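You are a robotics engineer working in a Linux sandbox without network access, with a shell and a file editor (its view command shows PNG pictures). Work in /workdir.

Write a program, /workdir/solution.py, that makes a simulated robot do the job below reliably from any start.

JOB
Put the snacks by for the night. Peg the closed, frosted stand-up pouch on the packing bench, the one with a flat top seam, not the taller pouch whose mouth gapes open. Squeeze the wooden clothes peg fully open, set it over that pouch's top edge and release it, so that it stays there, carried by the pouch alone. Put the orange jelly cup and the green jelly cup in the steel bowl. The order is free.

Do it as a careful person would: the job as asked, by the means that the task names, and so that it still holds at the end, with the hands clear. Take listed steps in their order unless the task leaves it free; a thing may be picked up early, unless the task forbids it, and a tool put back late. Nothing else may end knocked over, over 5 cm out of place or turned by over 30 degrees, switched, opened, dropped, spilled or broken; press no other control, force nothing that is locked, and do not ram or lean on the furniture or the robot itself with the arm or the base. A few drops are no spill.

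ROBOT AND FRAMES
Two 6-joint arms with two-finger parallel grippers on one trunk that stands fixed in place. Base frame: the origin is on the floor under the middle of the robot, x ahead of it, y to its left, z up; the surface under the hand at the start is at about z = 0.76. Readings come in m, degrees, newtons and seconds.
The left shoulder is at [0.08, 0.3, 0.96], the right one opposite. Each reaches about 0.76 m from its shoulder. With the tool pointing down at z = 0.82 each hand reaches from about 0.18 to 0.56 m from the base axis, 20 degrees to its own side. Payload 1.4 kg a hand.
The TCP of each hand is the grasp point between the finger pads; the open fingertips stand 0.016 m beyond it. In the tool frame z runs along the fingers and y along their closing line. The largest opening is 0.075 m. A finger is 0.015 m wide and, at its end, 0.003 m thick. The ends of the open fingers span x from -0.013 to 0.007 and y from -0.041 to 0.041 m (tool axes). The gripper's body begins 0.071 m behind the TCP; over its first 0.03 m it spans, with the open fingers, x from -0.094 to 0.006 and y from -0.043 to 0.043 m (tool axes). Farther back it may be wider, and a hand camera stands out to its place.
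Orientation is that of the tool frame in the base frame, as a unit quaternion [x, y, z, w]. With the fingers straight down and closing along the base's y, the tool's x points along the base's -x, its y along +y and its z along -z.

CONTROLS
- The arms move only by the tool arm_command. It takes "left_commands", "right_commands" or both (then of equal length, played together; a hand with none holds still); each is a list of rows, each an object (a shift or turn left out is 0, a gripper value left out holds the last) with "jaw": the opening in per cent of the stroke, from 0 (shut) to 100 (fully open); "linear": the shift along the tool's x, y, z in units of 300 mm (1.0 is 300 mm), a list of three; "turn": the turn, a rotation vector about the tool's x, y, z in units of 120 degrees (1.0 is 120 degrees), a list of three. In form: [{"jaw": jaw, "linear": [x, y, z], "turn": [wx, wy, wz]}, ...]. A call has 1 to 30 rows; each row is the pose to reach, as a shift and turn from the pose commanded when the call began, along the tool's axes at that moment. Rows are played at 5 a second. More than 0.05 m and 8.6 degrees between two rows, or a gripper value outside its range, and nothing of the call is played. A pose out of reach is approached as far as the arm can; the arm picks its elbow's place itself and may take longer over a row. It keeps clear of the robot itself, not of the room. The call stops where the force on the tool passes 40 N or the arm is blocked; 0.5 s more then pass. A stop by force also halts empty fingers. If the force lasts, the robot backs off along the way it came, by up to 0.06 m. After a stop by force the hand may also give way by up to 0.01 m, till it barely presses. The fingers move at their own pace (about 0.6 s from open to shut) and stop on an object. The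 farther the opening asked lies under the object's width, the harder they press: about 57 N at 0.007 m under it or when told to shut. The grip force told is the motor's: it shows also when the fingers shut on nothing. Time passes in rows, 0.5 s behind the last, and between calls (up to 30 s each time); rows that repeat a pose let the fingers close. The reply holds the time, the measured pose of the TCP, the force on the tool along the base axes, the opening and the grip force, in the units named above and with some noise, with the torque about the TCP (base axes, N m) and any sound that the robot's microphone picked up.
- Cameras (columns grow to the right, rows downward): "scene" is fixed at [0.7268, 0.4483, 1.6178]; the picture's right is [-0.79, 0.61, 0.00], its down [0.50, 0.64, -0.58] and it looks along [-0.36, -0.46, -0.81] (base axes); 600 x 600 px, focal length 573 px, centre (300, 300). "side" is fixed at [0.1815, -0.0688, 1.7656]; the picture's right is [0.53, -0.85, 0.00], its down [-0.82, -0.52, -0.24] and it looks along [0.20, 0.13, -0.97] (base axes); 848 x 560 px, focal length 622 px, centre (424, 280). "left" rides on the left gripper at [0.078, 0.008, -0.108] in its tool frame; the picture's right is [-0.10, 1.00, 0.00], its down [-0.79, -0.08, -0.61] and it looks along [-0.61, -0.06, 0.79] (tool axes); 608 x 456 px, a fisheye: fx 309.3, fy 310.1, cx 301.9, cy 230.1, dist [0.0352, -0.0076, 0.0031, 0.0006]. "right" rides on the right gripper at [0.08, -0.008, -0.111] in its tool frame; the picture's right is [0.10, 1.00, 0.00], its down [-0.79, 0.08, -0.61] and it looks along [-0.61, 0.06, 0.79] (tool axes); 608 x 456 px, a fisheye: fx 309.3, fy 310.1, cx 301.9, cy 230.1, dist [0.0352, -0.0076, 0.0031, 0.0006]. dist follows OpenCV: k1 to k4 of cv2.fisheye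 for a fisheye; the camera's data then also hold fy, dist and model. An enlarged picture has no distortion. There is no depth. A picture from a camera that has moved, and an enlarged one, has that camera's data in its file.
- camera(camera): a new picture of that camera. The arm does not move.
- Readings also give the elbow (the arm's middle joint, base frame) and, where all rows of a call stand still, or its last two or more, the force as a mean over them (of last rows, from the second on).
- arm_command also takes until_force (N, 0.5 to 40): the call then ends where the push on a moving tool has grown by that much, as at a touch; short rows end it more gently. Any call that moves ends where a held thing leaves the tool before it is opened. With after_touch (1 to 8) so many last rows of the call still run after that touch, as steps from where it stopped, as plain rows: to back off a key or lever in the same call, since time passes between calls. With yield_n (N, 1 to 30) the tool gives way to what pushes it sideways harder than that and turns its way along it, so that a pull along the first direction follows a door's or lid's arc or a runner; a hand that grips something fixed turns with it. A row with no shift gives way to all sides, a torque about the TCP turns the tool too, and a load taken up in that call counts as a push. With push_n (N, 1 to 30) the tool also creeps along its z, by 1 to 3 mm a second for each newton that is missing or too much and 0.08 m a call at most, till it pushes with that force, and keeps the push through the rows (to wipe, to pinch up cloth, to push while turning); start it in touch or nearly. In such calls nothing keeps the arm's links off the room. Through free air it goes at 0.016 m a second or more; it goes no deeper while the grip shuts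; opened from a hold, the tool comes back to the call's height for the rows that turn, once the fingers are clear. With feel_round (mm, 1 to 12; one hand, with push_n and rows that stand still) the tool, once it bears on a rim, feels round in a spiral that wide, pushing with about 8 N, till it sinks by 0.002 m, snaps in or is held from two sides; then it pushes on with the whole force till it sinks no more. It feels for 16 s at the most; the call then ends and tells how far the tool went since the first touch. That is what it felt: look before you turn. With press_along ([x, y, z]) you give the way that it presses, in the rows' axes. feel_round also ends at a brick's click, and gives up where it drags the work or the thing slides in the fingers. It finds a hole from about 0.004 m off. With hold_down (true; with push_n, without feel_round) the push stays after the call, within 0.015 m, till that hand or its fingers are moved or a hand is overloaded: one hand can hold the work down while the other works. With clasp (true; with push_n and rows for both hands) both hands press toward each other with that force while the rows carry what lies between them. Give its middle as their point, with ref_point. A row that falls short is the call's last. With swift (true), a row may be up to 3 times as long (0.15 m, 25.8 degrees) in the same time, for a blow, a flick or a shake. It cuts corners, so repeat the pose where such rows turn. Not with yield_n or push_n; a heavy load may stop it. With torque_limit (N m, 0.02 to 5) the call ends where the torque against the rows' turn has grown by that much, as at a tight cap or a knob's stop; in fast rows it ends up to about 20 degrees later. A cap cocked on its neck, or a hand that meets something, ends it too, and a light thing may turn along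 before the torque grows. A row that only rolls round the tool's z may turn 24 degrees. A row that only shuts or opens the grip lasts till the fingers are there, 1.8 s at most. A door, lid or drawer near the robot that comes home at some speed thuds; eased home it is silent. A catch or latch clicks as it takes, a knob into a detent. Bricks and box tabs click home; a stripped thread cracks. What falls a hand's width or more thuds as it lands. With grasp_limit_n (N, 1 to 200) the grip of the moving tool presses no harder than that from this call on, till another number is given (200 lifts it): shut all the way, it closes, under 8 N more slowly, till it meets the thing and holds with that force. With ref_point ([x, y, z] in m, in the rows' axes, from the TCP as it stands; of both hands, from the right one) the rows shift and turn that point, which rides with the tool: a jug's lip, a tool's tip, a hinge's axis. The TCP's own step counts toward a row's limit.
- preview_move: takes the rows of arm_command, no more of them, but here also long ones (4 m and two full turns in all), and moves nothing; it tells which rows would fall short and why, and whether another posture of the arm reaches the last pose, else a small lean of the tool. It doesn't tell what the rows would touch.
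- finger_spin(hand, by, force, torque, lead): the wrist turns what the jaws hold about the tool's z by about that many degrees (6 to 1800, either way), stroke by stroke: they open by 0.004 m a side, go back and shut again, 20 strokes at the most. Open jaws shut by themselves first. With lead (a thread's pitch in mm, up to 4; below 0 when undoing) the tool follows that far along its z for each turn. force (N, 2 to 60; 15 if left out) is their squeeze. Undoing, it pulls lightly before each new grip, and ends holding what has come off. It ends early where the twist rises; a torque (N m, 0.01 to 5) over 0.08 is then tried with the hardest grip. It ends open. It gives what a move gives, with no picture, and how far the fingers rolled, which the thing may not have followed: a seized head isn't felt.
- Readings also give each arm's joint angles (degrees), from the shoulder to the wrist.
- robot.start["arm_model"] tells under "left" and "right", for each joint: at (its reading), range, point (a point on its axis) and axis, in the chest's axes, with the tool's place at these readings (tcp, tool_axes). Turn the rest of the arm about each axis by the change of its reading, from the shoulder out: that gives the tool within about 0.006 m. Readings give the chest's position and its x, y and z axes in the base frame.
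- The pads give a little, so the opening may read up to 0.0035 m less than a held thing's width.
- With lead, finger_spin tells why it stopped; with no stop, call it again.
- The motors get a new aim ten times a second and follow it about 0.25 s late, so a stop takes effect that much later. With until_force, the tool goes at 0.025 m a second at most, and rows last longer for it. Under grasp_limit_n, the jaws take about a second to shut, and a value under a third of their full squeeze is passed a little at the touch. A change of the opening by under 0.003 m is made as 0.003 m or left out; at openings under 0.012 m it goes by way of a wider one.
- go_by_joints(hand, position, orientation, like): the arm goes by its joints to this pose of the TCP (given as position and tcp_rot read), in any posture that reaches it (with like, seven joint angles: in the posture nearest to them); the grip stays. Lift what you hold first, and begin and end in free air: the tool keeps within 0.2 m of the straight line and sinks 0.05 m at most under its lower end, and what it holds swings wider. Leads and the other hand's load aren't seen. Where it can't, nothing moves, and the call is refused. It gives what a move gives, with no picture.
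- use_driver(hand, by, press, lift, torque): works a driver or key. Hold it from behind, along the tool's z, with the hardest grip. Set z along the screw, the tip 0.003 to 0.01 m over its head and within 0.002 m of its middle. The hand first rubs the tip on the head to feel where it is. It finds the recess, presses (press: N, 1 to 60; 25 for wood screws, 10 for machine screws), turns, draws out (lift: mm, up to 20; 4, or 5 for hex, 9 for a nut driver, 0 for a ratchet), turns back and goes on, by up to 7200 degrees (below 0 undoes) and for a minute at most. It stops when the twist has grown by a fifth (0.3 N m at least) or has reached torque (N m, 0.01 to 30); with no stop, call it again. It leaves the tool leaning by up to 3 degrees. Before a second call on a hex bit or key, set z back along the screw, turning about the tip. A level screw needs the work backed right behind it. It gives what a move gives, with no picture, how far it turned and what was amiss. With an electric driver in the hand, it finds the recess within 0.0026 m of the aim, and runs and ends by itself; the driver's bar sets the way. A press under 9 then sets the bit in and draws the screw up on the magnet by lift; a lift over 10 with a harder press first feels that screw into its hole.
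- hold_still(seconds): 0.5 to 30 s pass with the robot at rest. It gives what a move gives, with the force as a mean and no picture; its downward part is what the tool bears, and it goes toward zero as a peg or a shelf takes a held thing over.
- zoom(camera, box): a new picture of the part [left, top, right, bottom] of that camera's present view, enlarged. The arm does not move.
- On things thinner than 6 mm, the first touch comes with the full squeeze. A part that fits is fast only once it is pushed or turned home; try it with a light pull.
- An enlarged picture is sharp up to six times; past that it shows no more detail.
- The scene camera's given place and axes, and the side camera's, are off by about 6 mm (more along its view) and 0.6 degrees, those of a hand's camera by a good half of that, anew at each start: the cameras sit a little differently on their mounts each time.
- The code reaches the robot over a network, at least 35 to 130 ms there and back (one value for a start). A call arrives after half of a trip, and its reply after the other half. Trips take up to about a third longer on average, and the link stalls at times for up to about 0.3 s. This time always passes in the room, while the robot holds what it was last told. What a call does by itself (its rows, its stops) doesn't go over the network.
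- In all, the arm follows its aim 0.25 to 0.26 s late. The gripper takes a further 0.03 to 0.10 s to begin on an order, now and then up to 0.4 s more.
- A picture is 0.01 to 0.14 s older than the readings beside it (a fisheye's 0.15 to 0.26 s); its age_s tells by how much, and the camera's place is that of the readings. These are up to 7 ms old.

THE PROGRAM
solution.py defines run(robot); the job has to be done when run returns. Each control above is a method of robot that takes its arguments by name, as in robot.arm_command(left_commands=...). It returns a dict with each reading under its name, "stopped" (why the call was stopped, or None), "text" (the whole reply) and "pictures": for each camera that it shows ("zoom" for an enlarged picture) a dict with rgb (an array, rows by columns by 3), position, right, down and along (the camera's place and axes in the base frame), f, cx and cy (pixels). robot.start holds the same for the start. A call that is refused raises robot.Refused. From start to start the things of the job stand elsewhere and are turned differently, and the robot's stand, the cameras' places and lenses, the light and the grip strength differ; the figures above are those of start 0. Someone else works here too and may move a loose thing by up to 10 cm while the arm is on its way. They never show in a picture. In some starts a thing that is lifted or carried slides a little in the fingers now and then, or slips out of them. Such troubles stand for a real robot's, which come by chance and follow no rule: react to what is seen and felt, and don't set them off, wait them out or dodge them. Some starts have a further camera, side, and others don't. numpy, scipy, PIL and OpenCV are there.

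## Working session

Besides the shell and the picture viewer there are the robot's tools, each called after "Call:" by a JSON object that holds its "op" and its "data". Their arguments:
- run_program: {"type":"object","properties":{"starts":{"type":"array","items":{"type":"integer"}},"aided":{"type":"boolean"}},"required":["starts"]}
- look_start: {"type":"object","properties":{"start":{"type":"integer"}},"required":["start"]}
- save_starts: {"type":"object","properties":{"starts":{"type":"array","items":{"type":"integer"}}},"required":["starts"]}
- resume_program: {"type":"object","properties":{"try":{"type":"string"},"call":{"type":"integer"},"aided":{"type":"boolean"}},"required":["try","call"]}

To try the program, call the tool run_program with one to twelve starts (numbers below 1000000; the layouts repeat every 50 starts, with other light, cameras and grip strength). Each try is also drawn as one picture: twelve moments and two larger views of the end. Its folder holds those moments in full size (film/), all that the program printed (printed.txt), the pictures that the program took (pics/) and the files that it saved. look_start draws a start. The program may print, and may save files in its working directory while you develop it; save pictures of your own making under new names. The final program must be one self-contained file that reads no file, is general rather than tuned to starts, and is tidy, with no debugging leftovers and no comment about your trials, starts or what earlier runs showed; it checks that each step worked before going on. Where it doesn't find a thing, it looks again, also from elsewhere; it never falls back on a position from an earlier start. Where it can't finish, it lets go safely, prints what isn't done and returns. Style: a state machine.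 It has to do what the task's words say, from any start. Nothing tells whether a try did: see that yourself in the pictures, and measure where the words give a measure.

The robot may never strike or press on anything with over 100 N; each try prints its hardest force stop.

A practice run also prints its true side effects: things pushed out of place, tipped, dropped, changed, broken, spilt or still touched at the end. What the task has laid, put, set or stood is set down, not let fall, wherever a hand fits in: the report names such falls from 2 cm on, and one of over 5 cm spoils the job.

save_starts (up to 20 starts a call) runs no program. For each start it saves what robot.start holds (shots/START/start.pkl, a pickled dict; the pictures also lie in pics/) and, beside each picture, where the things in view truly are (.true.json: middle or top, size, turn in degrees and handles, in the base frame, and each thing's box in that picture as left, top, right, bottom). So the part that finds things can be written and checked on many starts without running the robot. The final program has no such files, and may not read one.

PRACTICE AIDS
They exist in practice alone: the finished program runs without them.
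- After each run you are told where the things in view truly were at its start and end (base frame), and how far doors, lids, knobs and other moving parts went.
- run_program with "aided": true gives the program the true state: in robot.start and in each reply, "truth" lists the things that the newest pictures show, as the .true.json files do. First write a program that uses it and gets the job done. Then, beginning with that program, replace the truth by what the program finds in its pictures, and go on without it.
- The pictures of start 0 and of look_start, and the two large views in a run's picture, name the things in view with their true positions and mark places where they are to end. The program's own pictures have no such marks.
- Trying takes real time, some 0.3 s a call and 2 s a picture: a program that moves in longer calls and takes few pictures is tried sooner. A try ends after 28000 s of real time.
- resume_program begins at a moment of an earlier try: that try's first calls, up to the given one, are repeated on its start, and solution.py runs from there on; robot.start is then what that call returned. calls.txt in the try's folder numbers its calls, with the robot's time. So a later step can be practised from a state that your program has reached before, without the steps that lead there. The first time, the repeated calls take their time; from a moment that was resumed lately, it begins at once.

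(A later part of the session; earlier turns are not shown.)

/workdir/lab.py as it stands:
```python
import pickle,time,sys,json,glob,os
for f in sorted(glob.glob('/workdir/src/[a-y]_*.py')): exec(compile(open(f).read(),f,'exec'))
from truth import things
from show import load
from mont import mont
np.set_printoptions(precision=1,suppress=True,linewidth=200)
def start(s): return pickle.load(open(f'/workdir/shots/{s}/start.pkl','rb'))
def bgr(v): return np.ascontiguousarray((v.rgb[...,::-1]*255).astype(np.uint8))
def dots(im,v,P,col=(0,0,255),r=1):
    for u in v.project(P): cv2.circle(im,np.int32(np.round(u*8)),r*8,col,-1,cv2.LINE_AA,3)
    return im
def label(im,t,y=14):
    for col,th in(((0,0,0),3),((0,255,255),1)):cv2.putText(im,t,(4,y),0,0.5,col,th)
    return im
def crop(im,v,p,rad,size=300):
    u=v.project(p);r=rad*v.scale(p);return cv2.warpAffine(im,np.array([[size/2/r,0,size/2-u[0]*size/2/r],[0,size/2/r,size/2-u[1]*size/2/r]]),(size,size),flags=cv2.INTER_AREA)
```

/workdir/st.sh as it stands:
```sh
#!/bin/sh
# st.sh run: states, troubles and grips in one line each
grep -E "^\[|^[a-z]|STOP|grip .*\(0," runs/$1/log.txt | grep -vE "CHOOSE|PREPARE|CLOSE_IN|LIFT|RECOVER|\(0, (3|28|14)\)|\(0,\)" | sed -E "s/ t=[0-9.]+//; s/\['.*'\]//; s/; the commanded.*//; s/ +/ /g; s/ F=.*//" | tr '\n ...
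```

```bash
cd /workdir && python3 t72.py; grep -E "RELEASE|into_bowl|bowl q" runs/111_start513/log.txt | cut -c1-200
```

```text
(0.725, -0.091) None
  0  -4.74 z 791 off [ 19.7 -22.6] cuptilt 58 tooltilt 58 slack 17 gap -0.0 ball 34 j [ 17.4  75.8  43.7   2.9  91.9 -29. ]
  0  -4.67 z 790 off [ 2.7 28.9] cuptilt 58 tooltilt 58 slack 17 gap -0.0 ball 40 j [17.1 75.9 43.7  2.9 86.2 26.9]
  20  -4.48 z 790 off [ 3.  30.8] cuptilt 41 tooltilt 58 slack 17 gap -0.0 ball 32 j [17.  75.7 43.7  3.1 85.5 27.3]
  20  -4.34 z 789 off [ 3.9 30.5] cuptilt 41 tooltilt 57 slack 17 gap -0.1 ball 34 j [17.3 76.1 43.1  3.4 86.7 27.7]
  40  -4.07 z 787 off [ 1.7 30.5] cuptilt 28 tooltilt 57 slack 16 gap -0.0 ball 40 j [16.3 76.5 42.4  4.  82.2 24.3]
  40  -4.11 z 788 off [ 3.7 28.9] cuptilt 28 tooltilt 58 slack 18 gap -0.1 ball 32 j [16.8 75.7 44.   2.6 85.1 25.4]
(0.725, -0.091) (0.701, -0.108)
  0  -4.74 z 791 off [ 19.7 -22.6] cuptilt 58 tooltilt 58 slack 17 gap -0.0 ball 34 j [ 17.4  75.8  43.7   2.9  91.9 -29. ]
  0  -4.67 z 790 off [ 2.7 28.9] cuptilt 58 tooltilt 58 slack 17 gap -0.0 ball 40 j [17.1 75.9 43.7  2.9 86.2 26.9]
  20  -4.48 z 790 off [ 3.  30.8] cuptilt 41 tooltilt 58 slack 17 gap -0.0 ball 32 j [17.  75.7 43.7  3.1 85.5 27.3]
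  20  -4.34 z 789 off [ 3.9 30.5] cuptilt 41 tooltilt 57 slack 17 gap -0.1 ball 34 j [17.3 76.1 43.1  3.4 86.7 27.7]
  40  -4.07 z 787 off [ 1.7 30.5] cuptilt 28 tooltilt 57 slack 16 gap -0.0 ball 40 j [16.3 76.5 42.4  4.  82.2 24.3]
  40  -4.11 z 788 off [ 3.7 28.9] cuptilt 28 tooltilt 58 slack 18 gap -0.1 ball 32 j [16.8 75.7 44.   2.6 85.1 25.4]
(0.761, -0.149) None
  0  -6.77 z 799 off [ 7.3 34.3] cuptilt 62 tooltilt 62 slack 5 gap -0.1 ball 35 j [11.8 83.4 29.6  5.6 85.1 30.6]
  0  -7.06 z 803 off [ 25.8 -21.1] cuptilt 63 tooltilt 63 slack 6 gap -0.0 ball 40 j [ 10.5  82.6  31.4   3.   83.7 -34.5]
  20  -6.34 z 799 off [10.9 31.5] cuptilt 46 tooltilt 62 slack 6 gap 0.0 ball 35 j [12.  82.6 31.4  4.  87.4 30.9]
  20  -6.30 z 797 off [13.  29.5] cuptilt 45 tooltilt 61 slack 5 gap 0.0 ball 35 j [13.  83.4 29.4  5.8 92.7 33.2]
  40  -6.24 z 801 off [14.  33.7] cuptilt 34 tooltilt 63 slack 8 gap 0.5 ball 35 j [13.  81.6 33.8  1.4 92.  33.9]
  40  -6.34 z 801 off [ 27.4 -20.4] cuptilt 34 tooltilt 63 slack 7 gap 0.2 ball 40 j [ 10.6  82.   32.9   2.   83.4 -35.7]
(0.761, -0.149) (0.739, -0.168)
  0  -6.77 z 799 off [ 7.3 34.3] cuptilt 62 tooltilt 62 slack 5 gap -0.1 ball 35 j [11.8 83.4 29.6  5.6 85.1 30.6]
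  0  -7.06 z 803 off [ 25.8 -21.1] cuptilt 63 tooltilt 63 slack 6 gap -0.0 ball 40 j [ 10.5  82.6  31.4   3.   83.7 -34.5]
  20  -6.34 z 799 off [10.9 31.5] cuptilt 46 tooltilt 62 slack 6 gap 0.0 ball 35 j [12.  82.6 31.4  4.  87.4 30.9]
  20  -6.30 z 797 off [13.  29.5] cuptilt 45 tooltilt 61 slack 5 gap 0.0 ball 35 j [13.  83.4 29.4  5.8 92.7 33.2]
  40  -6.24 z 801 off [14.  33.7] cuptilt 34 tooltilt 63 slack 8 gap 0.5 ball 35 j [13.  81.6 33.8  1.4 92.  33.9]
  40  -6.34 z 801 off [ 27.4 -20.4] cuptilt 34 tooltilt 63 slack 7 gap 0.2 ball 40 j [ 10.6  82.   32.9   2.   83.4 -35.7]
(0.752, -0.238) (0.727, -0.251)
  0  -4.66 z 790 off [ 14.5 -33.3] cuptilt 57 tooltilt 57 slack 17 gap 0.0 ball 40 j [  5.3  75.8  43.7   3.7  94.7 -32.2]
  0  -4.76 z 790 off [ 16.6 -27.7] cuptilt 56 tooltilt 56 slack 16 gap -0.0 ball 40 j [  3.9  76.   42.6   5.1  86.5 -34.3]
  20  -4.26 z 789 off [ 9.9 26.1] cuptilt 40 tooltilt 57 slack 18 gap -0.2 ball 40 j [ 5.2 75.1 44.5  3.6 88.4 26.1]
  20  -4.23 z 789 off [ 7.2 28.5] cuptilt 41 tooltilt 58 slack 18 gap -0.1 ball 34 j [ 3.6 75.5 44.3  3.1 80.2 22.4]
  40  -4.00 z 787 off [ 13.3 -30.4] cuptilt 29 tooltilt 57 slack 17 gap -0.1 ball 34 j [  6.1  75.7  43.8   3.8  97.6 -26.9]
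  40  -4.01 z 787 off [12.3 24.9] cuptilt 26 tooltilt 57 slack 19 gap -0.2 ball 40 j [ 5.9 75.1 44.8  2.9 92.6 28.9]
  [4] #1 right bowl q=1.00 at [ 762.7 -148.6  849.2] err [ 1.7  0.4 -0.8] yaw 118.9 ttilt 0 intool [-311.7  210.5  307.8] up [-0.1  0.1 57.3]
  [5] #2 scene bowl q=1.00 at [ 762.7 -148.6  849.2] err [ 1.7  0.4 -0.8] yaw 118.9 ttilt 0
  [11] #7 scene bowl q=1.00 at [ 762.6 -148.6  849.2] err [ 1.6  0.4 -0.8] yaw 118.9 ttilt 0
  [30] into_bowl right -6.96
  RELEASE way 32 plan [ 24.5 -19.8 -48.1] read [  2.9 -28.8  57.9] bowltilt 0 moved [0. 0. 0.] true [  5. -22.  51.] wallgap 35.5 cuptilt 45
  [33] #23 right bowl q=0.54 at [ 761.1 -147.6  861.4] err [ 0.1  1.4 11.4] yaw 118.7 ttilt 0 intool [22.2 43.5 33.5] up [ 2.9  5.1 57. ]
  [33] into_bowl right -6.11
  RELEASE way 36 plan [ 20.1 -18.6 -55.4] read [ 10.5 -21.4  -0.2] bowltilt 0 moved [0. 0. 0.] true [  7. -17.  -0.] wallgap 75.4 cuptilt 43
  RELEASE way 38 plan [ 20.1 -18.6 -55.4] read [ 19.7 -18.3 -35.3] bowltilt 0 moved [0. 0. 0.] true [ 13. -14. -36.] wallgap 55.9 cuptilt 43
  RELEASE end 40 plan [ 20.1 -18.6 -55.4] read [ 20.8 -19.6 -55.1] bowltilt 0 moved [0. 0. 0.] true [ 13. -12. -55.] wallgap 39.1 cuptilt 43
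  [46] #24 scene bowl q=1.00 at [ 774.3 -131.2  849. ] err [13.3 17.8 -1. ] yaw 118.9 ttilt 0
  [50] #28 scene bowl q=1.00 at [ 774.3 -131.2  849.1] err [13.3 17.8 -0.9] yaw 118.9 ttilt 0
  [55] #32 scene bowl q=1.00 at [ 774.3 -131.2  849.1] err [13.3 17.8 -0.9] yaw 118.9 ttilt 0
  [74] into_bowl left -inf
  [86] #42 scene bowl q=1.00 at [ 771.5 -141.5  849.3] err [10.5  7.5 -0.7] yaw 120.0 ttilt 0
  [91] #46 scene bowl q=1.00 at [ 771.4 -141.6  849.2] err [10.4  7.4 -0.8] yaw 120.1 ttilt 0
  [109] into_bowl right -6.92
  RELEASE way 111 plan [ 12.3  35.9 -48. ] read [-9.7 32.  63. ] bowltilt 0 moved [0. 0. 0.] true [-13.  46.  50.] wallgap 22.6 cuptilt 49
  [112] #59 right bowl q=0.43 at [ 774.  -139.8  860.8] err [13.   9.2 10.8] yaw 120.4 ttilt 0 intool [ 10.9 -52.3  47.6] up [ 5.4 -3.5 56.9]
  [112] into_bowl right -8.67
  RELEASE way 115 plan [-43.1  -3.8 -17. ] read [-53.8  -5.8  38.5] bowltilt 0 moved [0. 0. 0.] true [-46.   6.  35.] wallgap 34.0 cuptilt 33
  RELEASE way 119 plan [-43.1  -3.8 -17. ] read [-43.6  -2.5  -0.5] bowltilt 0 moved [0. 0. 0.] true [-36.   8.  -6.] wallgap 57.0 cuptilt 34
  RELEASE end 121 plan [-43.1  -3.8 -17. ] read [-37.8  -4.4 -23.8] bowltilt 0 moved [0. 0. 0.] true [-30.   9. -28.] wallgap 53.9 cuptilt 36
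  [127] #60 scene bowl q=1.00 at [ 767.8 -135.7  849.4] err [ 8.8 12.3 -0.6] yaw 119.9 ttilt 0
  [131] #63 scene bowl q=1.00 at [ 767.8 -135.7  849.4] err [ 8.8 12.3 -0.6] yaw 119.7 ttilt 0
  [138] #76 scene bowl q=0.97 at [ 766.8 -136.4  847.9] err [ 7.8 11.6 -2.1] yaw 118.8 ttilt 0
  [143] #79 scene bowl q=1.00 at [ 767.9 -135.6  849.5] err [ 8.9 12.4 -0.5] yaw 119.9 ttilt 0
```

```bash
cd /workdir && ls runs | grep 226; ./st.sh $(ls runs | grep start226 | tail -1)
```

```text
108_start226
no side|[9] INSPECT None|[17] TAKE right| [27] grip right (0, 18) -> 0.0267|[28] PUT_IN_BOWL right|[47] INSPECT right|[54] TAKE right| [70] grip right (0, 18) -> 0.0257|[71] PUT_IN_BOWL right|[89] INSPECT right|[96] TAKE left|take: no hand can get at the peg|[100] INSPECT left|[107] TAKE left| [118] grip right (0, 200) -> 0.0|lift: the peg is not in the right hand|[124] INSPECT right|[131] TAKE right|close_in: the fingers do not get to the peg|[154] INSPECT left|[161] TAKE left|close_in: the fingers do not get to the peg|[187] INSPECT left|[194] TAKE left|close_in: the fingers do not get to the peg|[222] INSPECT left|[229] TAKE right| [252] grip left (0, 200) -> 0.0|lift: the peg is not in the left hand|[258] INSPECT left|[265] TAKE left| [280] grip left (0, 200) -> 0.0089|[281] RELAY left|[294] INSPECT left|[301] TAKE left| [315] grip left (0, 200) -> 0.0076|[320] APPROACH left|[322] HOVER left|[334] FEEL_EDGE left|[353] STRADDLE left|[358] EASE left| [360] grip left (0, 6) -> 0.0089|[360] LET_GO left|[363] CHECK_PEG left|
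```

```bash
cd /workdir && cat src/b_vision.py
```

```text
# ------------------------------------------------------------------ seeing

COLOURS = {  # ranges of hue, saturation and value
    'green cup': ((118, 170), (0.42, 1), (0.12, 1)),
    'orange cup': ((12, 36), (0.42, 1), (0.12, 1)),
    'wood': ((30, 55), (0.21, 0.8), (0.12, 1)),
    'rolls': ((62, 116), (0.25, 1), (0.15, 1)),
    'teal': ((165, 195), (0.25, 0.7), (0.2, 1)),
    'bench': ((196, 216), (0.33, 1), (0.2, 1)),
    'grey': ((0, 360), (0, 0.3), (0, 1)),
}
BENCH_BLUE = np.array([0.59, 1.0, 1.26])


class Lens:
    """A camera's place and projection."""

    def __init__(self, picture):
        self.data = picture
        self.size = np.array(picture['rgb'].shape[1::-1])
        self.frame = pose(picture['position'], np.stack([picture[k] for k in ('right', 'down', 'along')], 1))

    def project(self, points):
        """The pixels at which points appear."""
        local = (np.asarray(points) - at(self.frame)) @ self.frame[:3, :3]
        radius = norm(local[..., :2], axis=-1, keepdims=True) + 1e-12
        angle = np.minimum(np.arctan2(radius, local[..., 2:]), 1.5)
        if self.data.get('model') == 'fisheye':
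            spread = angle * np.polyval([*self.data['dist'][::-1], 1], angle ** 2)
        else:
            spread = np.tan(angle)
        focal = [self.data['f'], self.data.get('fy', self.data['f'])]
        centre = [self.data['cx'] - 0.5, self.data['cy'] - 0.5]
        return local[..., :2] / radius * spread * focal + centre

    def scale(self, point):
        """Pixels per metre at a point."""
        return self.data['f'] / norm(point - at(self.frame))

    def shows(self, points):
        pixels = self.project(points)
        return ((pixels > 1) & (pixels < self.size - 2)).all(-1)


class View(Lens):
    """A picture with its camera."""

    def __init__(self, picture, gain=1.0):
        super().__init__(picture)
        self.rgb = cv2.GaussianBlur(np.float32(unclip(picture['rgb'] / 255) * gain).clip(0, 1), (0, 0), 0.7)
        self.hsv = cv2.cvtColor(self.rgb, cv2.COLOR_RGB2HSV)

    def read(self, image, points):
        """The image's values where the points appear, zero outside the picture."""
        pixels = np.moveaxis(self.project(points), -1, 0)[::-1]
        return map_coordinates(image, pixels, np.float32, order=1)

    def flatten(self, image, frame, half, step):
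        """The image laid onto a square in the frame's xy plane."""
        ticks = np.arange(-round(half / step), round(half / step) + 1) * step
        x, y = np.meshgrid(ticks, ticks)
        return self.read(image, carry(frame, np.stack([x, y, 0 * x], -1)))

    def tones(self, points=None):
        """Brightness and tint of all pixels, or at points, scaled so that alike surfaces differ by under one."""
        rgb = self.rgb if points is None else np.stack([self.read(plane, points) for plane in cv2.split(self.rgb)], -1)
        logs = np.log(rgb + 0.05)
        level = logs.mean(-1, keepdims=True)
        return np.concatenate([level / 0.35, (logs - level) / 0.1], -1)

    def colour(self, name):
        low, high = np.array(COLOURS[name], float).T
        mask = cv2.inRange(self.hsv, low, high) // 255
        return mask | grow(self.data['rgb'].min(-1) > 240, 1) if name == 'grey' else mask


def unclip(rgb):
    """Restores the channels that glare has cut off, as the blue bench or else a warm surface would have them."""
    (red, green, blue), (warm, green_cut, blue_cut) = np.moveaxis([rgb, rgb > 0.98], -1, 1)
    cool = blue_cut > warm
    green = np.maximum(green, green_cut * (cool * red / BENCH_BLUE[0] + warm * 1.5 * blue))
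    red, blue = np.maximum(red, warm * (1.8 * green - 0.8 * blue)), np.maximum(blue, cool * BENCH_BLUE[2] * green)
    return np.stack([red, green, blue], -1)


def white_balance(picture):
    """Gains that bring the bench's blue close to its usual hue, and dim it if it is too bright."""
    view = View(picture, 0.5)
    blue = 2 * view.rgb[cv2.inRange(view.hsv, (185, 0.3, 0.17), (225, 0.8, 1)) > 0]
    if len(blue) < 1000:
        return np.ones(3)
    blue = np.median(blue, 0)
    return (BENCH_BLUE * blue[1] / blue) ** 0.85 * min(0.72 / blue[1], 1)


def disc(radius):
    return cv2.getStructuringElement(cv2.MORPH_ELLIPSE, (2 * int(round(radius)) + 1,) * 2)


def grow(mask, pixels):
    return cv2.dilate(mask.astype(np.uint8), disc(pixels))


def solid(view, mask, scale):
    """A mask without specks and holes, its edge moved to halfway between the colours on either side."""
    mask = cv2.morphologyEx(np.uint8(mask), cv2.MORPH_OPEN, disc(0.0003 * scale))
    inside, outside = cv2.erode(mask, disc(2)), 1 - grow(mask, 3)
    unlike = []
    for part in (inside, outside):
        colour = cv2.GaussianBlur(view.rgb * part[..., None], (0, 0), 3)
        weight = cv2.GaussianBlur(np.float32(part), (0, 0), 3)[..., None] + 1e-9
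        unlike.append(norm(view.rgb - colour / weight, axis=-1))
    return binary_fill_holes(inside | (1 - outside) & (unlike[0] < unlike[1]))


def blobs(view, colour, height, around, half, step=0.001):
    """Patches of a colour on a level plane, as (pose, length, width, area)."""
    plane = shift(around[0], around[1], height)
    flat = (view.flatten(view.colour(colour), plane, half, step) > 0.5).astype(np.uint8)
    flat = cv2.morphologyEx(flat, cv2.MORPH_CLOSE, np.ones((3, 3)))
    for contour in cv2.findContours(flat, cv2.RETR_EXTERNAL, cv2.CHAIN_APPROX_SIMPLE)[0]:
        (column, row), sides, angle = cv2.minAreaRect(contour)
        place = plane @ shift(column * step - half, row * step - half)
        yield (place @ turn(Z, angle + 90 * (sides[1] > sides[0])), max(sides) * step,
               min(sides) * step, cv2.contourArea(contour) * step ** 2)


def stencil(flat, points, step):
    """For each spot of a flattened image, the image's mean over the points laid around that spot."""
    cells = np.round(np.asarray(points)[:, :2] / step).astype(int)
    border, size = abs(cells).max(), len(flat)
    padded = np.pad(flat, border)
    return sum(padded[row:row + size, column:column + size] for column, row in cells + border) / len(cells)


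def peaks(votes, least, spacing, step):
    """Up to three highest spots of a flattened image, as (shift from its middle, row, column)."""
    votes, middle = np.float32(votes), len(votes) // 2
    for _ in range(3):
        row, column = np.unravel_index(votes.argmax(), votes.shape)
        if votes[row, column] > least:
            yield shift((column - middle) * step, (row - middle) * step), row, column
        cv2.circle(votes, (int(column), int(row)), round(spacing / step), 0, -1)


def outline(view, pieces, frame, spacing):
    """Points, in the body's frame, on the outline of a body made of convex pieces."""
    flats = [view.project(carry(frame, piece)).astype(np.float32) for piece in pieces]
    hulls = [cv2.convexHull(flat, returnPoints=False)[:, 0] for flat in flats]
    result = []
    for k, (piece, hull) in enumerate(zip(pieces, hulls)):
        points = np.concatenate([np.linspace(a, b, int(norm(b - a) / spacing) + 1, endpoint=False)
                                 for a, b in zip(piece[hull], piece[np.roll(hull, 1)])])
        others = [flats[j][hulls[j]] for j in range(len(pieces)) if j != k]
        result += [point for point, pixel in zip(points, view.project(carry(frame, points)))
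                   if all(cv2.pointPolygonTest(other, tuple(pixel), True) < -1 for other in others)]
    return np.array(result)


def soften(errors):
    """Residuals whose squares grow only slowly for outliers."""
    return np.sign(errors) * np.sqrt(np.log1p(errors ** 2))


def refine(residuals, start):
    """Least squares on parameters that are counted in their own standard deviations."""
    def total(x):
        return np.r_[residuals(x), x]

    def slope(x):
        return np.stack([(total(x + d) - total(x - d)) / 0.02 for d in 0.01 * np.eye(len(x))], 1)

    return least_squares(total, start, slope, method='lm', max_nfev=25).x


def fit_outline(view, mask, hidden, pieces, guess, doubt, grain=0.0004):
    """Moves a body until its outline lies on the mask's edge.

    doubt: how far the guess may be off, as a twist in the body's frame.
    Returns the pose and the share of the outline that agrees with the picture.
    """
    mask = mask.astype(np.uint8)
    edge = (cv2.distanceTransform(1 - mask, cv2.DIST_L2, 0) - cv2.distanceTransform(mask, cv2.DIST_L2, 0)
            + mask - 0.5) / view.scale(at(guess))
    grain = max(grain, 0.8 / view.scale(at(guess)))
    step, doubt = np.zeros(6), np.array(doubt, float)
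    for tolerance in (8 * grain, 3 * grain, grain, grain):
        frame = guess @ twist(step * doubt)
        every = outline(view, pieces, frame, 3 * grain)
        placed = carry(frame, every)
        points = every[view.shows(placed) & (view.read(hidden, placed) < 0.5)]
        if len(points) < 12:
            return guess, 0.0

        def errors(step):
            return view.read(edge, carry(guess @ twist(step * doubt), points))

        step = refine(lambda step: 12 / np.sqrt(len(points)) * soften(errors(step) / tolerance), step)
    agreeing = np.sum(abs(errors(step)) < 2 * grain)
    return guess @ twist(step * doubt), agreeing / max(len(points), 0.5 * len(every))


def rough_cups(view, colour, around, half):
    """Patches that may be the cup: vivid, or amid bare bench. The likeliest first."""
    middle, rated = grid(*[np.linspace(-0.012, 0.012, 7)] * 2, [0.012]).T, []
    for place, length, width, area in blobs(view, colour, BENCH + 0.008, around, half):
        if 0.018 < length < 0.06 and width > 0.013 and area > 0.0002 and area > 0.55 * length * width:
            cup = pose([*at(place)[:2], BENCH])
            vivid = np.percentile(view.read(view.hsv[..., 1], carry(cup, middle)), 85)
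            rated.append((2 * vivid + view.read(view.colour('bench'), carry(cup, circle(0.035))).mean(), cup))
    return [cup for rating, cup in sorted(rated, key=first, reverse=True) if rating > 1.25]


def rough_pegs(view, around, half, step=0.002):
    """Wooden bars of the peg's length, the likeliest first."""
    plane = shift(around[0], around[1], BENCH + PEG_HALF[Z])
    wood = view.flatten(view.colour('wood') * (view.rgb[..., 1] - view.rgb[..., 2]), plane, half, step)
    wood = np.minimum(wood, 0.18) / 0.18
    bare = stencil(view.flatten(view.colour('bench'), plane, half, step), circle(0.045, count=16), step)
    thirds = [grid(middle + np.array([-0.008, 0, 0.008]), (-0.002, 0.002), [0]).T for middle in (-0.023, 0, 0.023)]
    flanks = [grid(np.linspace(-0.03, 0.03, 5), [side], [0]).T for side in (-0.018, 0.018)]
    flanks += [grid(end * np.array([0.042, 0.048, 0.054]), [0], [0]).T for end in (-1, 1)]
    turns = turn(Z, np.arange(0, 180, 7.5))
    votes = np.array([np.min([stencil(wood, carry(turned, part), step) for part in thirds], 0)
                      - 0.5 * np.sum([stencil(wood, carry(turned, part), step) for part in flanks], 0)
                      for turned in turns])
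    return [plane @ spot @ turns[votes[:, row, column].argmax()]
            for spot, row, column in peaks(votes.max(0) * (0.4 + bare), 0.15, 0.04, step)]


def rough_pouches(view, around, half):
    """Patches of the green wafer rolls, which only the closed pouch holds."""
    return [pose([*at(place)[:2], BENCH + ROLLS_HEIGHT]) for place, length, _, area
            in blobs(view, 'rolls', BENCH + 0.065, around, half, 0.002) if area > 0.0012 and length < 0.25]


def rough_bowls(view, around, half, step=0.004):
    """The circle on the rim's level that is grey inside and coloured outside."""
    plane, grey = shift(around[0], around[1], BENCH + BOWL_HEIGHT), view.colour('grey')
    inside, outside = (view.flatten(image, plane, half + BOWL_RIM, step) for image in (grey, 1 - grey))
    votes = np.mean([stencil(inside, [0.92 * point], step) * stencil(outside, [1.08 * point], step)
                     for point in circle(BOWL_RIM)], 0)
    return [plane @ spot for spot, *_ in peaks(votes, 0.35, 0.1, step)][:1]


def cup_in_bowl(view, colour, bowl, step=0.002):
    """Where a patch of the cup's colour lies on the steel of the bowl's bottom, or None."""
    plane = bowl @ shift(z=0.01 - BOWL_DEPTH)
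    sight = at(view.frame) - at(plane)
    if sight[Z] < 0.9 * norm(sight[:2]):
        return None
    jelly, steel = (view.flatten(view.colour(name), plane, 0.1, step) for name in (colour, 'grey'))
    votes = stencil(jelly, np.r_[circle(0.004, count=4), circle(0.008, count=8)], step)
    votes *= stencil(steel, circle(0.028, count=16), step)
    return next((plane @ spot @ shift(z=-0.01) for spot, *_ in peaks(votes, 0.25, 0.02, step)
                 if norm(at(spot)) < 0.065), None)


def find_sealer(views):
    """The middle of the sealer's teal base, or None."""
    base = SEALER_HALF * grid(np.linspace(-1, 1, 12), (-1, 0, 1), (-1, 0, 1)).T
    lever = carry(SEALER_LEVER, grid(np.linspace(-0.05, 0.15, 10), (-0.015, 0, 0.015), (-0.01, 0.01)).T)
    x, y = grid(np.arange(0.5, 1.0, 0.01), np.arange(-0.7, 0.0, 0.01))
    places = shift(x, y, BENCH + SEALER_HALF[Z])
    points = carry(places, np.r_[base, lever])
    votes = sum(view.read(view.colour('teal') - view.colour('bench').astype(np.float32), points).mean(1)
                for view in views)
    return places[votes.argmax()] if votes.max() > 0.1 else None


def fit_cup(view, colour, guess, doubt):
    """Fits the cup by its jelly and the pale flange around that."""
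    scale = view.scale(at(guess))
    near = np.zeros(view.rgb.shape[:2], np.uint8)
    cv2.circle(near, np.int32(view.project(at(guess) + 0.008 * UP)), int(0.03 * scale), 1, -1)
    body = cv2.morphologyEx(view.colour(colour) & near, cv2.MORPH_CLOSE, disc(0.002 * scale))
    body = binary_fill_holes(body)
    near = grow(body, 0.004 * scale)
    mask = binary_fill_holes(body | near & (view.rgb[..., 0] > 0.62 * view.rgb[..., 2]))
    return fit_outline(view, mask, 0 * near, CUP, guess, doubt, 0.0005)


def fit_any_cup(view, colour, foot, doubt):
    """Fits the cup standing on its flange or, if that fits badly, in the other ways it can rest."""
    upright, lying, inverted = RESTS[colour]
    place, quality = fit_cup(view, colour, foot @ upright, doubt)
    if quality > 0.8:
        return place, quality
    guesses = [foot @ inverted, *(foot @ turn(Z, np.arange(0, 360, 45)) @ lying)]
    tipped = max((fit_cup(view, colour, guess, np.r_[doubt[:3], 10, 3, 10]) for guess in guesses), key=second)
    return tipped if tipped[1] > quality + 0.15 else (place, quality)


def fit_bowl(view, guess, doubt):
    """Fits the bowl by its rim."""
    grey = cv2.morphologyEx(view.colour('grey'), cv2.MORPH_CLOSE, disc(0.004 * view.scale(at(guess))))
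    return fit_outline(view, grey, 0 * grey, [circle(BOWL_RIM, count=72)], guess, doubt, 0.0015)


def fit_lying_peg(view, guess, doubt):
    """Fits the peg on the bench, whose blue also sets off the shaded sides."""
    scale, sight = view.scale(at(guess)), at(view.frame) - at(guess)
    wood = solid(view, view.colour('wood'), scale)
    dark = cv2.erode(np.uint8(view.hsv[..., 2] < 0.4), disc(0.0007 * scale))
    whole = grow(wood, 0.012 * scale) & (view.rgb[..., 0] > 0.75 * view.rgb[..., 2])
    whole = binary_fill_holes(cv2.morphologyEx(whole, cv2.MORPH_CLOSE, disc(0.0012 * scale)))
    nearer = pose(1.5 * doubt[Z] * sight / norm(sight)) @ guess
    fits = (fit_outline(view, mask, dark & ~grow(mask, 0.0007 * scale), peg_slats(), start, doubt, 0.0003)
            for mask, start in ((whole, guess), (whole, nearer), (wood, guess)))
    place, quality = max(fits, key=second)
    beyond = carry(place, grid((-0.05, -0.043, 0.043, 0.05), [0], [0]).T)
    runs_on = view.read(np.uint8(~wood), beyond).max() < 0.5  # as the bench's wooden edge does
    return place, 0.0 if runs_on else quality


def near_face(view, peg):
    """The y of the peg's side that faces the camera."""
    return np.sign(carry(inverse(peg), [at(view.frame)])[0, Y]) * PEG_HALF[Y]


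def along_slats(opening, x, y, z):
    """Points given for one slat of the shut peg, on both slats of the opened one."""
    points = carry(turn(Y, -opening / 2), grid(x, [y], [z]).T)
    return np.array([points, points * [1, 1, -1]])


def jaw_tones(view, peg):
    """The tones of four parts of the open peg's jaws, as the light falls on them."""
    points = along_slats(PEG_OPEN, np.linspace(0.006, 0.031, 10), near_face(view, peg), 0.003)
    return np.median(view.tones(carry(peg, points)).reshape(4, 5, -1), 1)


def unlikeness(tones, samples):
    return np.min([norm(tones - sample, axis=-1) for sample in samples], 0)


def fit_open_peg(view, guess, doubt):
    """Fits the peg in the hand by its jaws; the fingers shade its tails. The doubt counts about the pinched spot."""
    scale, unlike = view.scale(at(guess)), unlikeness(view.tones(), jaw_tones(view, guess))
    tails = np.zeros(unlike.shape, np.uint8)
    cv2.circle(tails, np.int32(view.project(at(guess @ shift(-0.028)))), int(0.022 * scale), 1, -1)
    slats = [carry(inverse(PINCH), slat) for slat in peg_slats(PEG_OPEN)]
    masks = (solid(view, unlike < limit, scale) for limit in (0.5, 0.9))
    fits = (fit_outline(view, mask, tails, slats, guess @ PINCH, doubt, 0.0003) for mask in masks)
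    pinch, quality = max(fits, key=second)
    return pinch @ inverse(PINCH), quality


def fork_evidence(view, peg):
    """Above zero if the gap between the peg's tails shows at its -x end, below if at its +x end."""
    def shade(along, across):
        points = carry(peg, grid(along, [near_face(view, peg)], across).T)
        red, blue = (np.log(view.read(view.rgb[..., channel], points) + 0.05) for channel in (0, 2))
        return np.stack([red, 2 * (red - blue)], 1)

    oddness = []
    for end in (-1, 1):
        wood = np.median(shade(end * np.linspace(0.006, 0.014, 9), (-0.004, -0.003, 0.003, 0.004)), 0)
        gap = shade(end * np.linspace(0.02, 0.034, 15), (-0.002, -0.0015, -0.001, 0.001, 0.0015, 0.002))
        oddness.append(norm(gap - wood, axis=1).mean())
    return oddness[0] - oddness[1]


def orient_peg(view, peg):
    """Fits the peg with its mouth and hinge each way round; returns the likeliest fit."""
    ways = [peg @ turn(Z, yaw) @ turn(X, roll) for roll in (0, 90) for yaw in (0, 180)]
    fits = [fit_lying_peg(view, way, (0.005, 0.005, 0.008, 3, 3, 3)) for way in ways]
    return max(fits, key=lambda fit: fit[1] + 0.3 * fork_evidence(view, fit[0]))


def peg_cover(view, guess, wood, reach=0.012):
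    """The largest share of the clamped peg, near a guess, that has the wood's tones and stands out."""
    ticks = np.arange(-reach, reach, 0.001)
    moves = grid(ticks, ticks, [0]).T @ view.frame[:3, :3].T
    pegs = (pose(moves) @ guess)[:, None, None] @ turn(Y, np.arange(-12, 13, 2))[:, None]
    along, face = np.linspace(-0.014, 0.032, 12), near_face(view, guess)
    inside, beside = (view.tones(carry(pegs, along_slats(PEG_ON_SEAM, along, face, z))) for z in (0.0035, 0.0085))
    leeway = np.array([2, 1.5, 1.5, 1.5])
    wooden, distinct = unlikeness(inside / leeway, wood / leeway) < 1, norm(inside - beside, axis=-1) > 0.6
    return np.mean(wooden & distinct, (-1, -2)).max()


def find_fingertips(view, tool, width):
    """Where the corners of both fingertips appear, near where they should be; or None."""
    blue, green, red = view.rgb[..., 2], view.rgb[..., 1], view.rgb[..., 0]
    brightness = view.hsv[..., 2] + 3 * np.maximum(np.maximum(red, green) - blue - 0.04, 0)
    half, step, tips = 0.016, 0.0001, []
    for side in (-1, 1):
        plane = tool @ shift(0.006, side * (width / 2 + 0.0016), 0.016) @ turn(Y, -31)
        flat = view.flatten(brightness, plane, half, step)
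        dark = np.uint8(flat < np.mean(np.percentile(flat, (2, 60))))
        labels = cv2.connectedComponents(cv2.morphologyEx(dark, cv2.MORPH_OPEN, disc(3)))[1]
        base = labels[:, 0][labels[:, 0] > 0]
        if not len(base):
            return None
        rows, columns = np.nonzero(labels == np.bincount(base).argmax())
        seen = np.array([columns.max(), rows[columns > columns.max() - 8].mean()]) * step - half
        tips.append((at(plane), at(plane @ shift(*seen))))
    return np.swapaxes(tips, 0, 1)


def ring_likeness(view, frame, half, step):
    """How much each spot of a square in the frame's xy plane looks like the end of a wafer roll."""
    flat = view.flatten(view.rgb[..., 1] - 0.6 * view.rgb[..., 2], frame, half, step)
    ticks = np.arange(-round(0.006 / step), round(0.006 / step) + 1) * step
    radius = np.hypot(*np.meshgrid(ticks, ticks))
    hole, wall = radius < 0.0031, (radius > 0.0039) & (radius < 0.006)

    def mean(image, where):
        return cv2.filter2D(image, -1, np.float32(where / where.sum()))

    variance = np.maximum(mean(flat ** 2, hole | wall) - mean(flat, hole | wall) ** 2, 0)
    return (mean(flat, wall) - mean(flat, hole)) / (2.2 * np.sqrt(variance + 1.5e-4))


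def match_pouch(view, guess, reach, headings, step=0.0005):
    """Slides and turns the pattern of roll ends around a guess to where it fits best."""
    border = round(0.045 / step)
    likeness = cv2.dilate(ring_likeness(view, guess, reach + 0.045, step), disc(0.0012 / step))
    turns = turn(Z, np.array(headings))
    votes = np.array([stencil(likeness, carry(turned, ROLL_ENDS), step)[border:-border, border:-border]
                      for turned in turns])
    spot, row, column = next(peaks(votes.max(0), -np.inf, reach, step))
    return guess @ spot @ turns[votes[:, row, column].argmax()]


def fit_pouch(view, guess, doubt, step=0.0002):
    """Refines the pouch's pose on its roll ends; returns it and the share of them that agree."""
    x, doubt = np.zeros(6), np.array(doubt, float)
    for reach in (0.003, 0.002, 0.0015):
        frame, count, ends, spots = guess @ twist(x * doubt), round(reach / step), [], []
        for end in ROLL_ENDS:
            likeness = ring_likeness(view, frame @ pose(end), reach + 0.006, step)[30:-30, 30:-30]
            row, column = np.unravel_index(likeness.argmax(), likeness.shape)
            if likeness.max() > 0.5:
                ends.append(end)
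                spots.append(end + [(column - count) * step, (row - count) * step, 0])
        if len(ends) < 5:
            return guess, 0.0
        pixels = view.project(carry(frame, spots))

        def errors(x):
            return (view.project(carry(guess @ twist(x * doubt), ends)) - pixels) / view.scale(at(guess))

        x = refine(lambda x: 4 * soften(errors(x).ravel() / (0.25 * reach)), x)
    return guess @ twist(x * doubt), np.sum(norm(errors(x), axis=1) < 0.0007) / len(ROLL_ENDS)


def seek_pouch(view, guess, reach):
    """Fits the pouch from close by; the camera may be pitched, nearer or farther than its readings tell."""
    best = guess, 0.0
    for farther, pitch in itertools.product((0, 0.015, -0.015), (0, -3.5, 3.5, -7, 7)):
        start = view.frame @ turn(X, pitch) @ shift(z=farther) @ inverse(view.frame) @ guess
        rough = match_pouch(view, start, reach, range(-10, 11, 2))
        best = max(best, fit_pouch(view, rough, (0.005, 0.005, 0.008, 3, 3, 3)), key=second)
        if best[1] > 0.65:
            break
    return best
```

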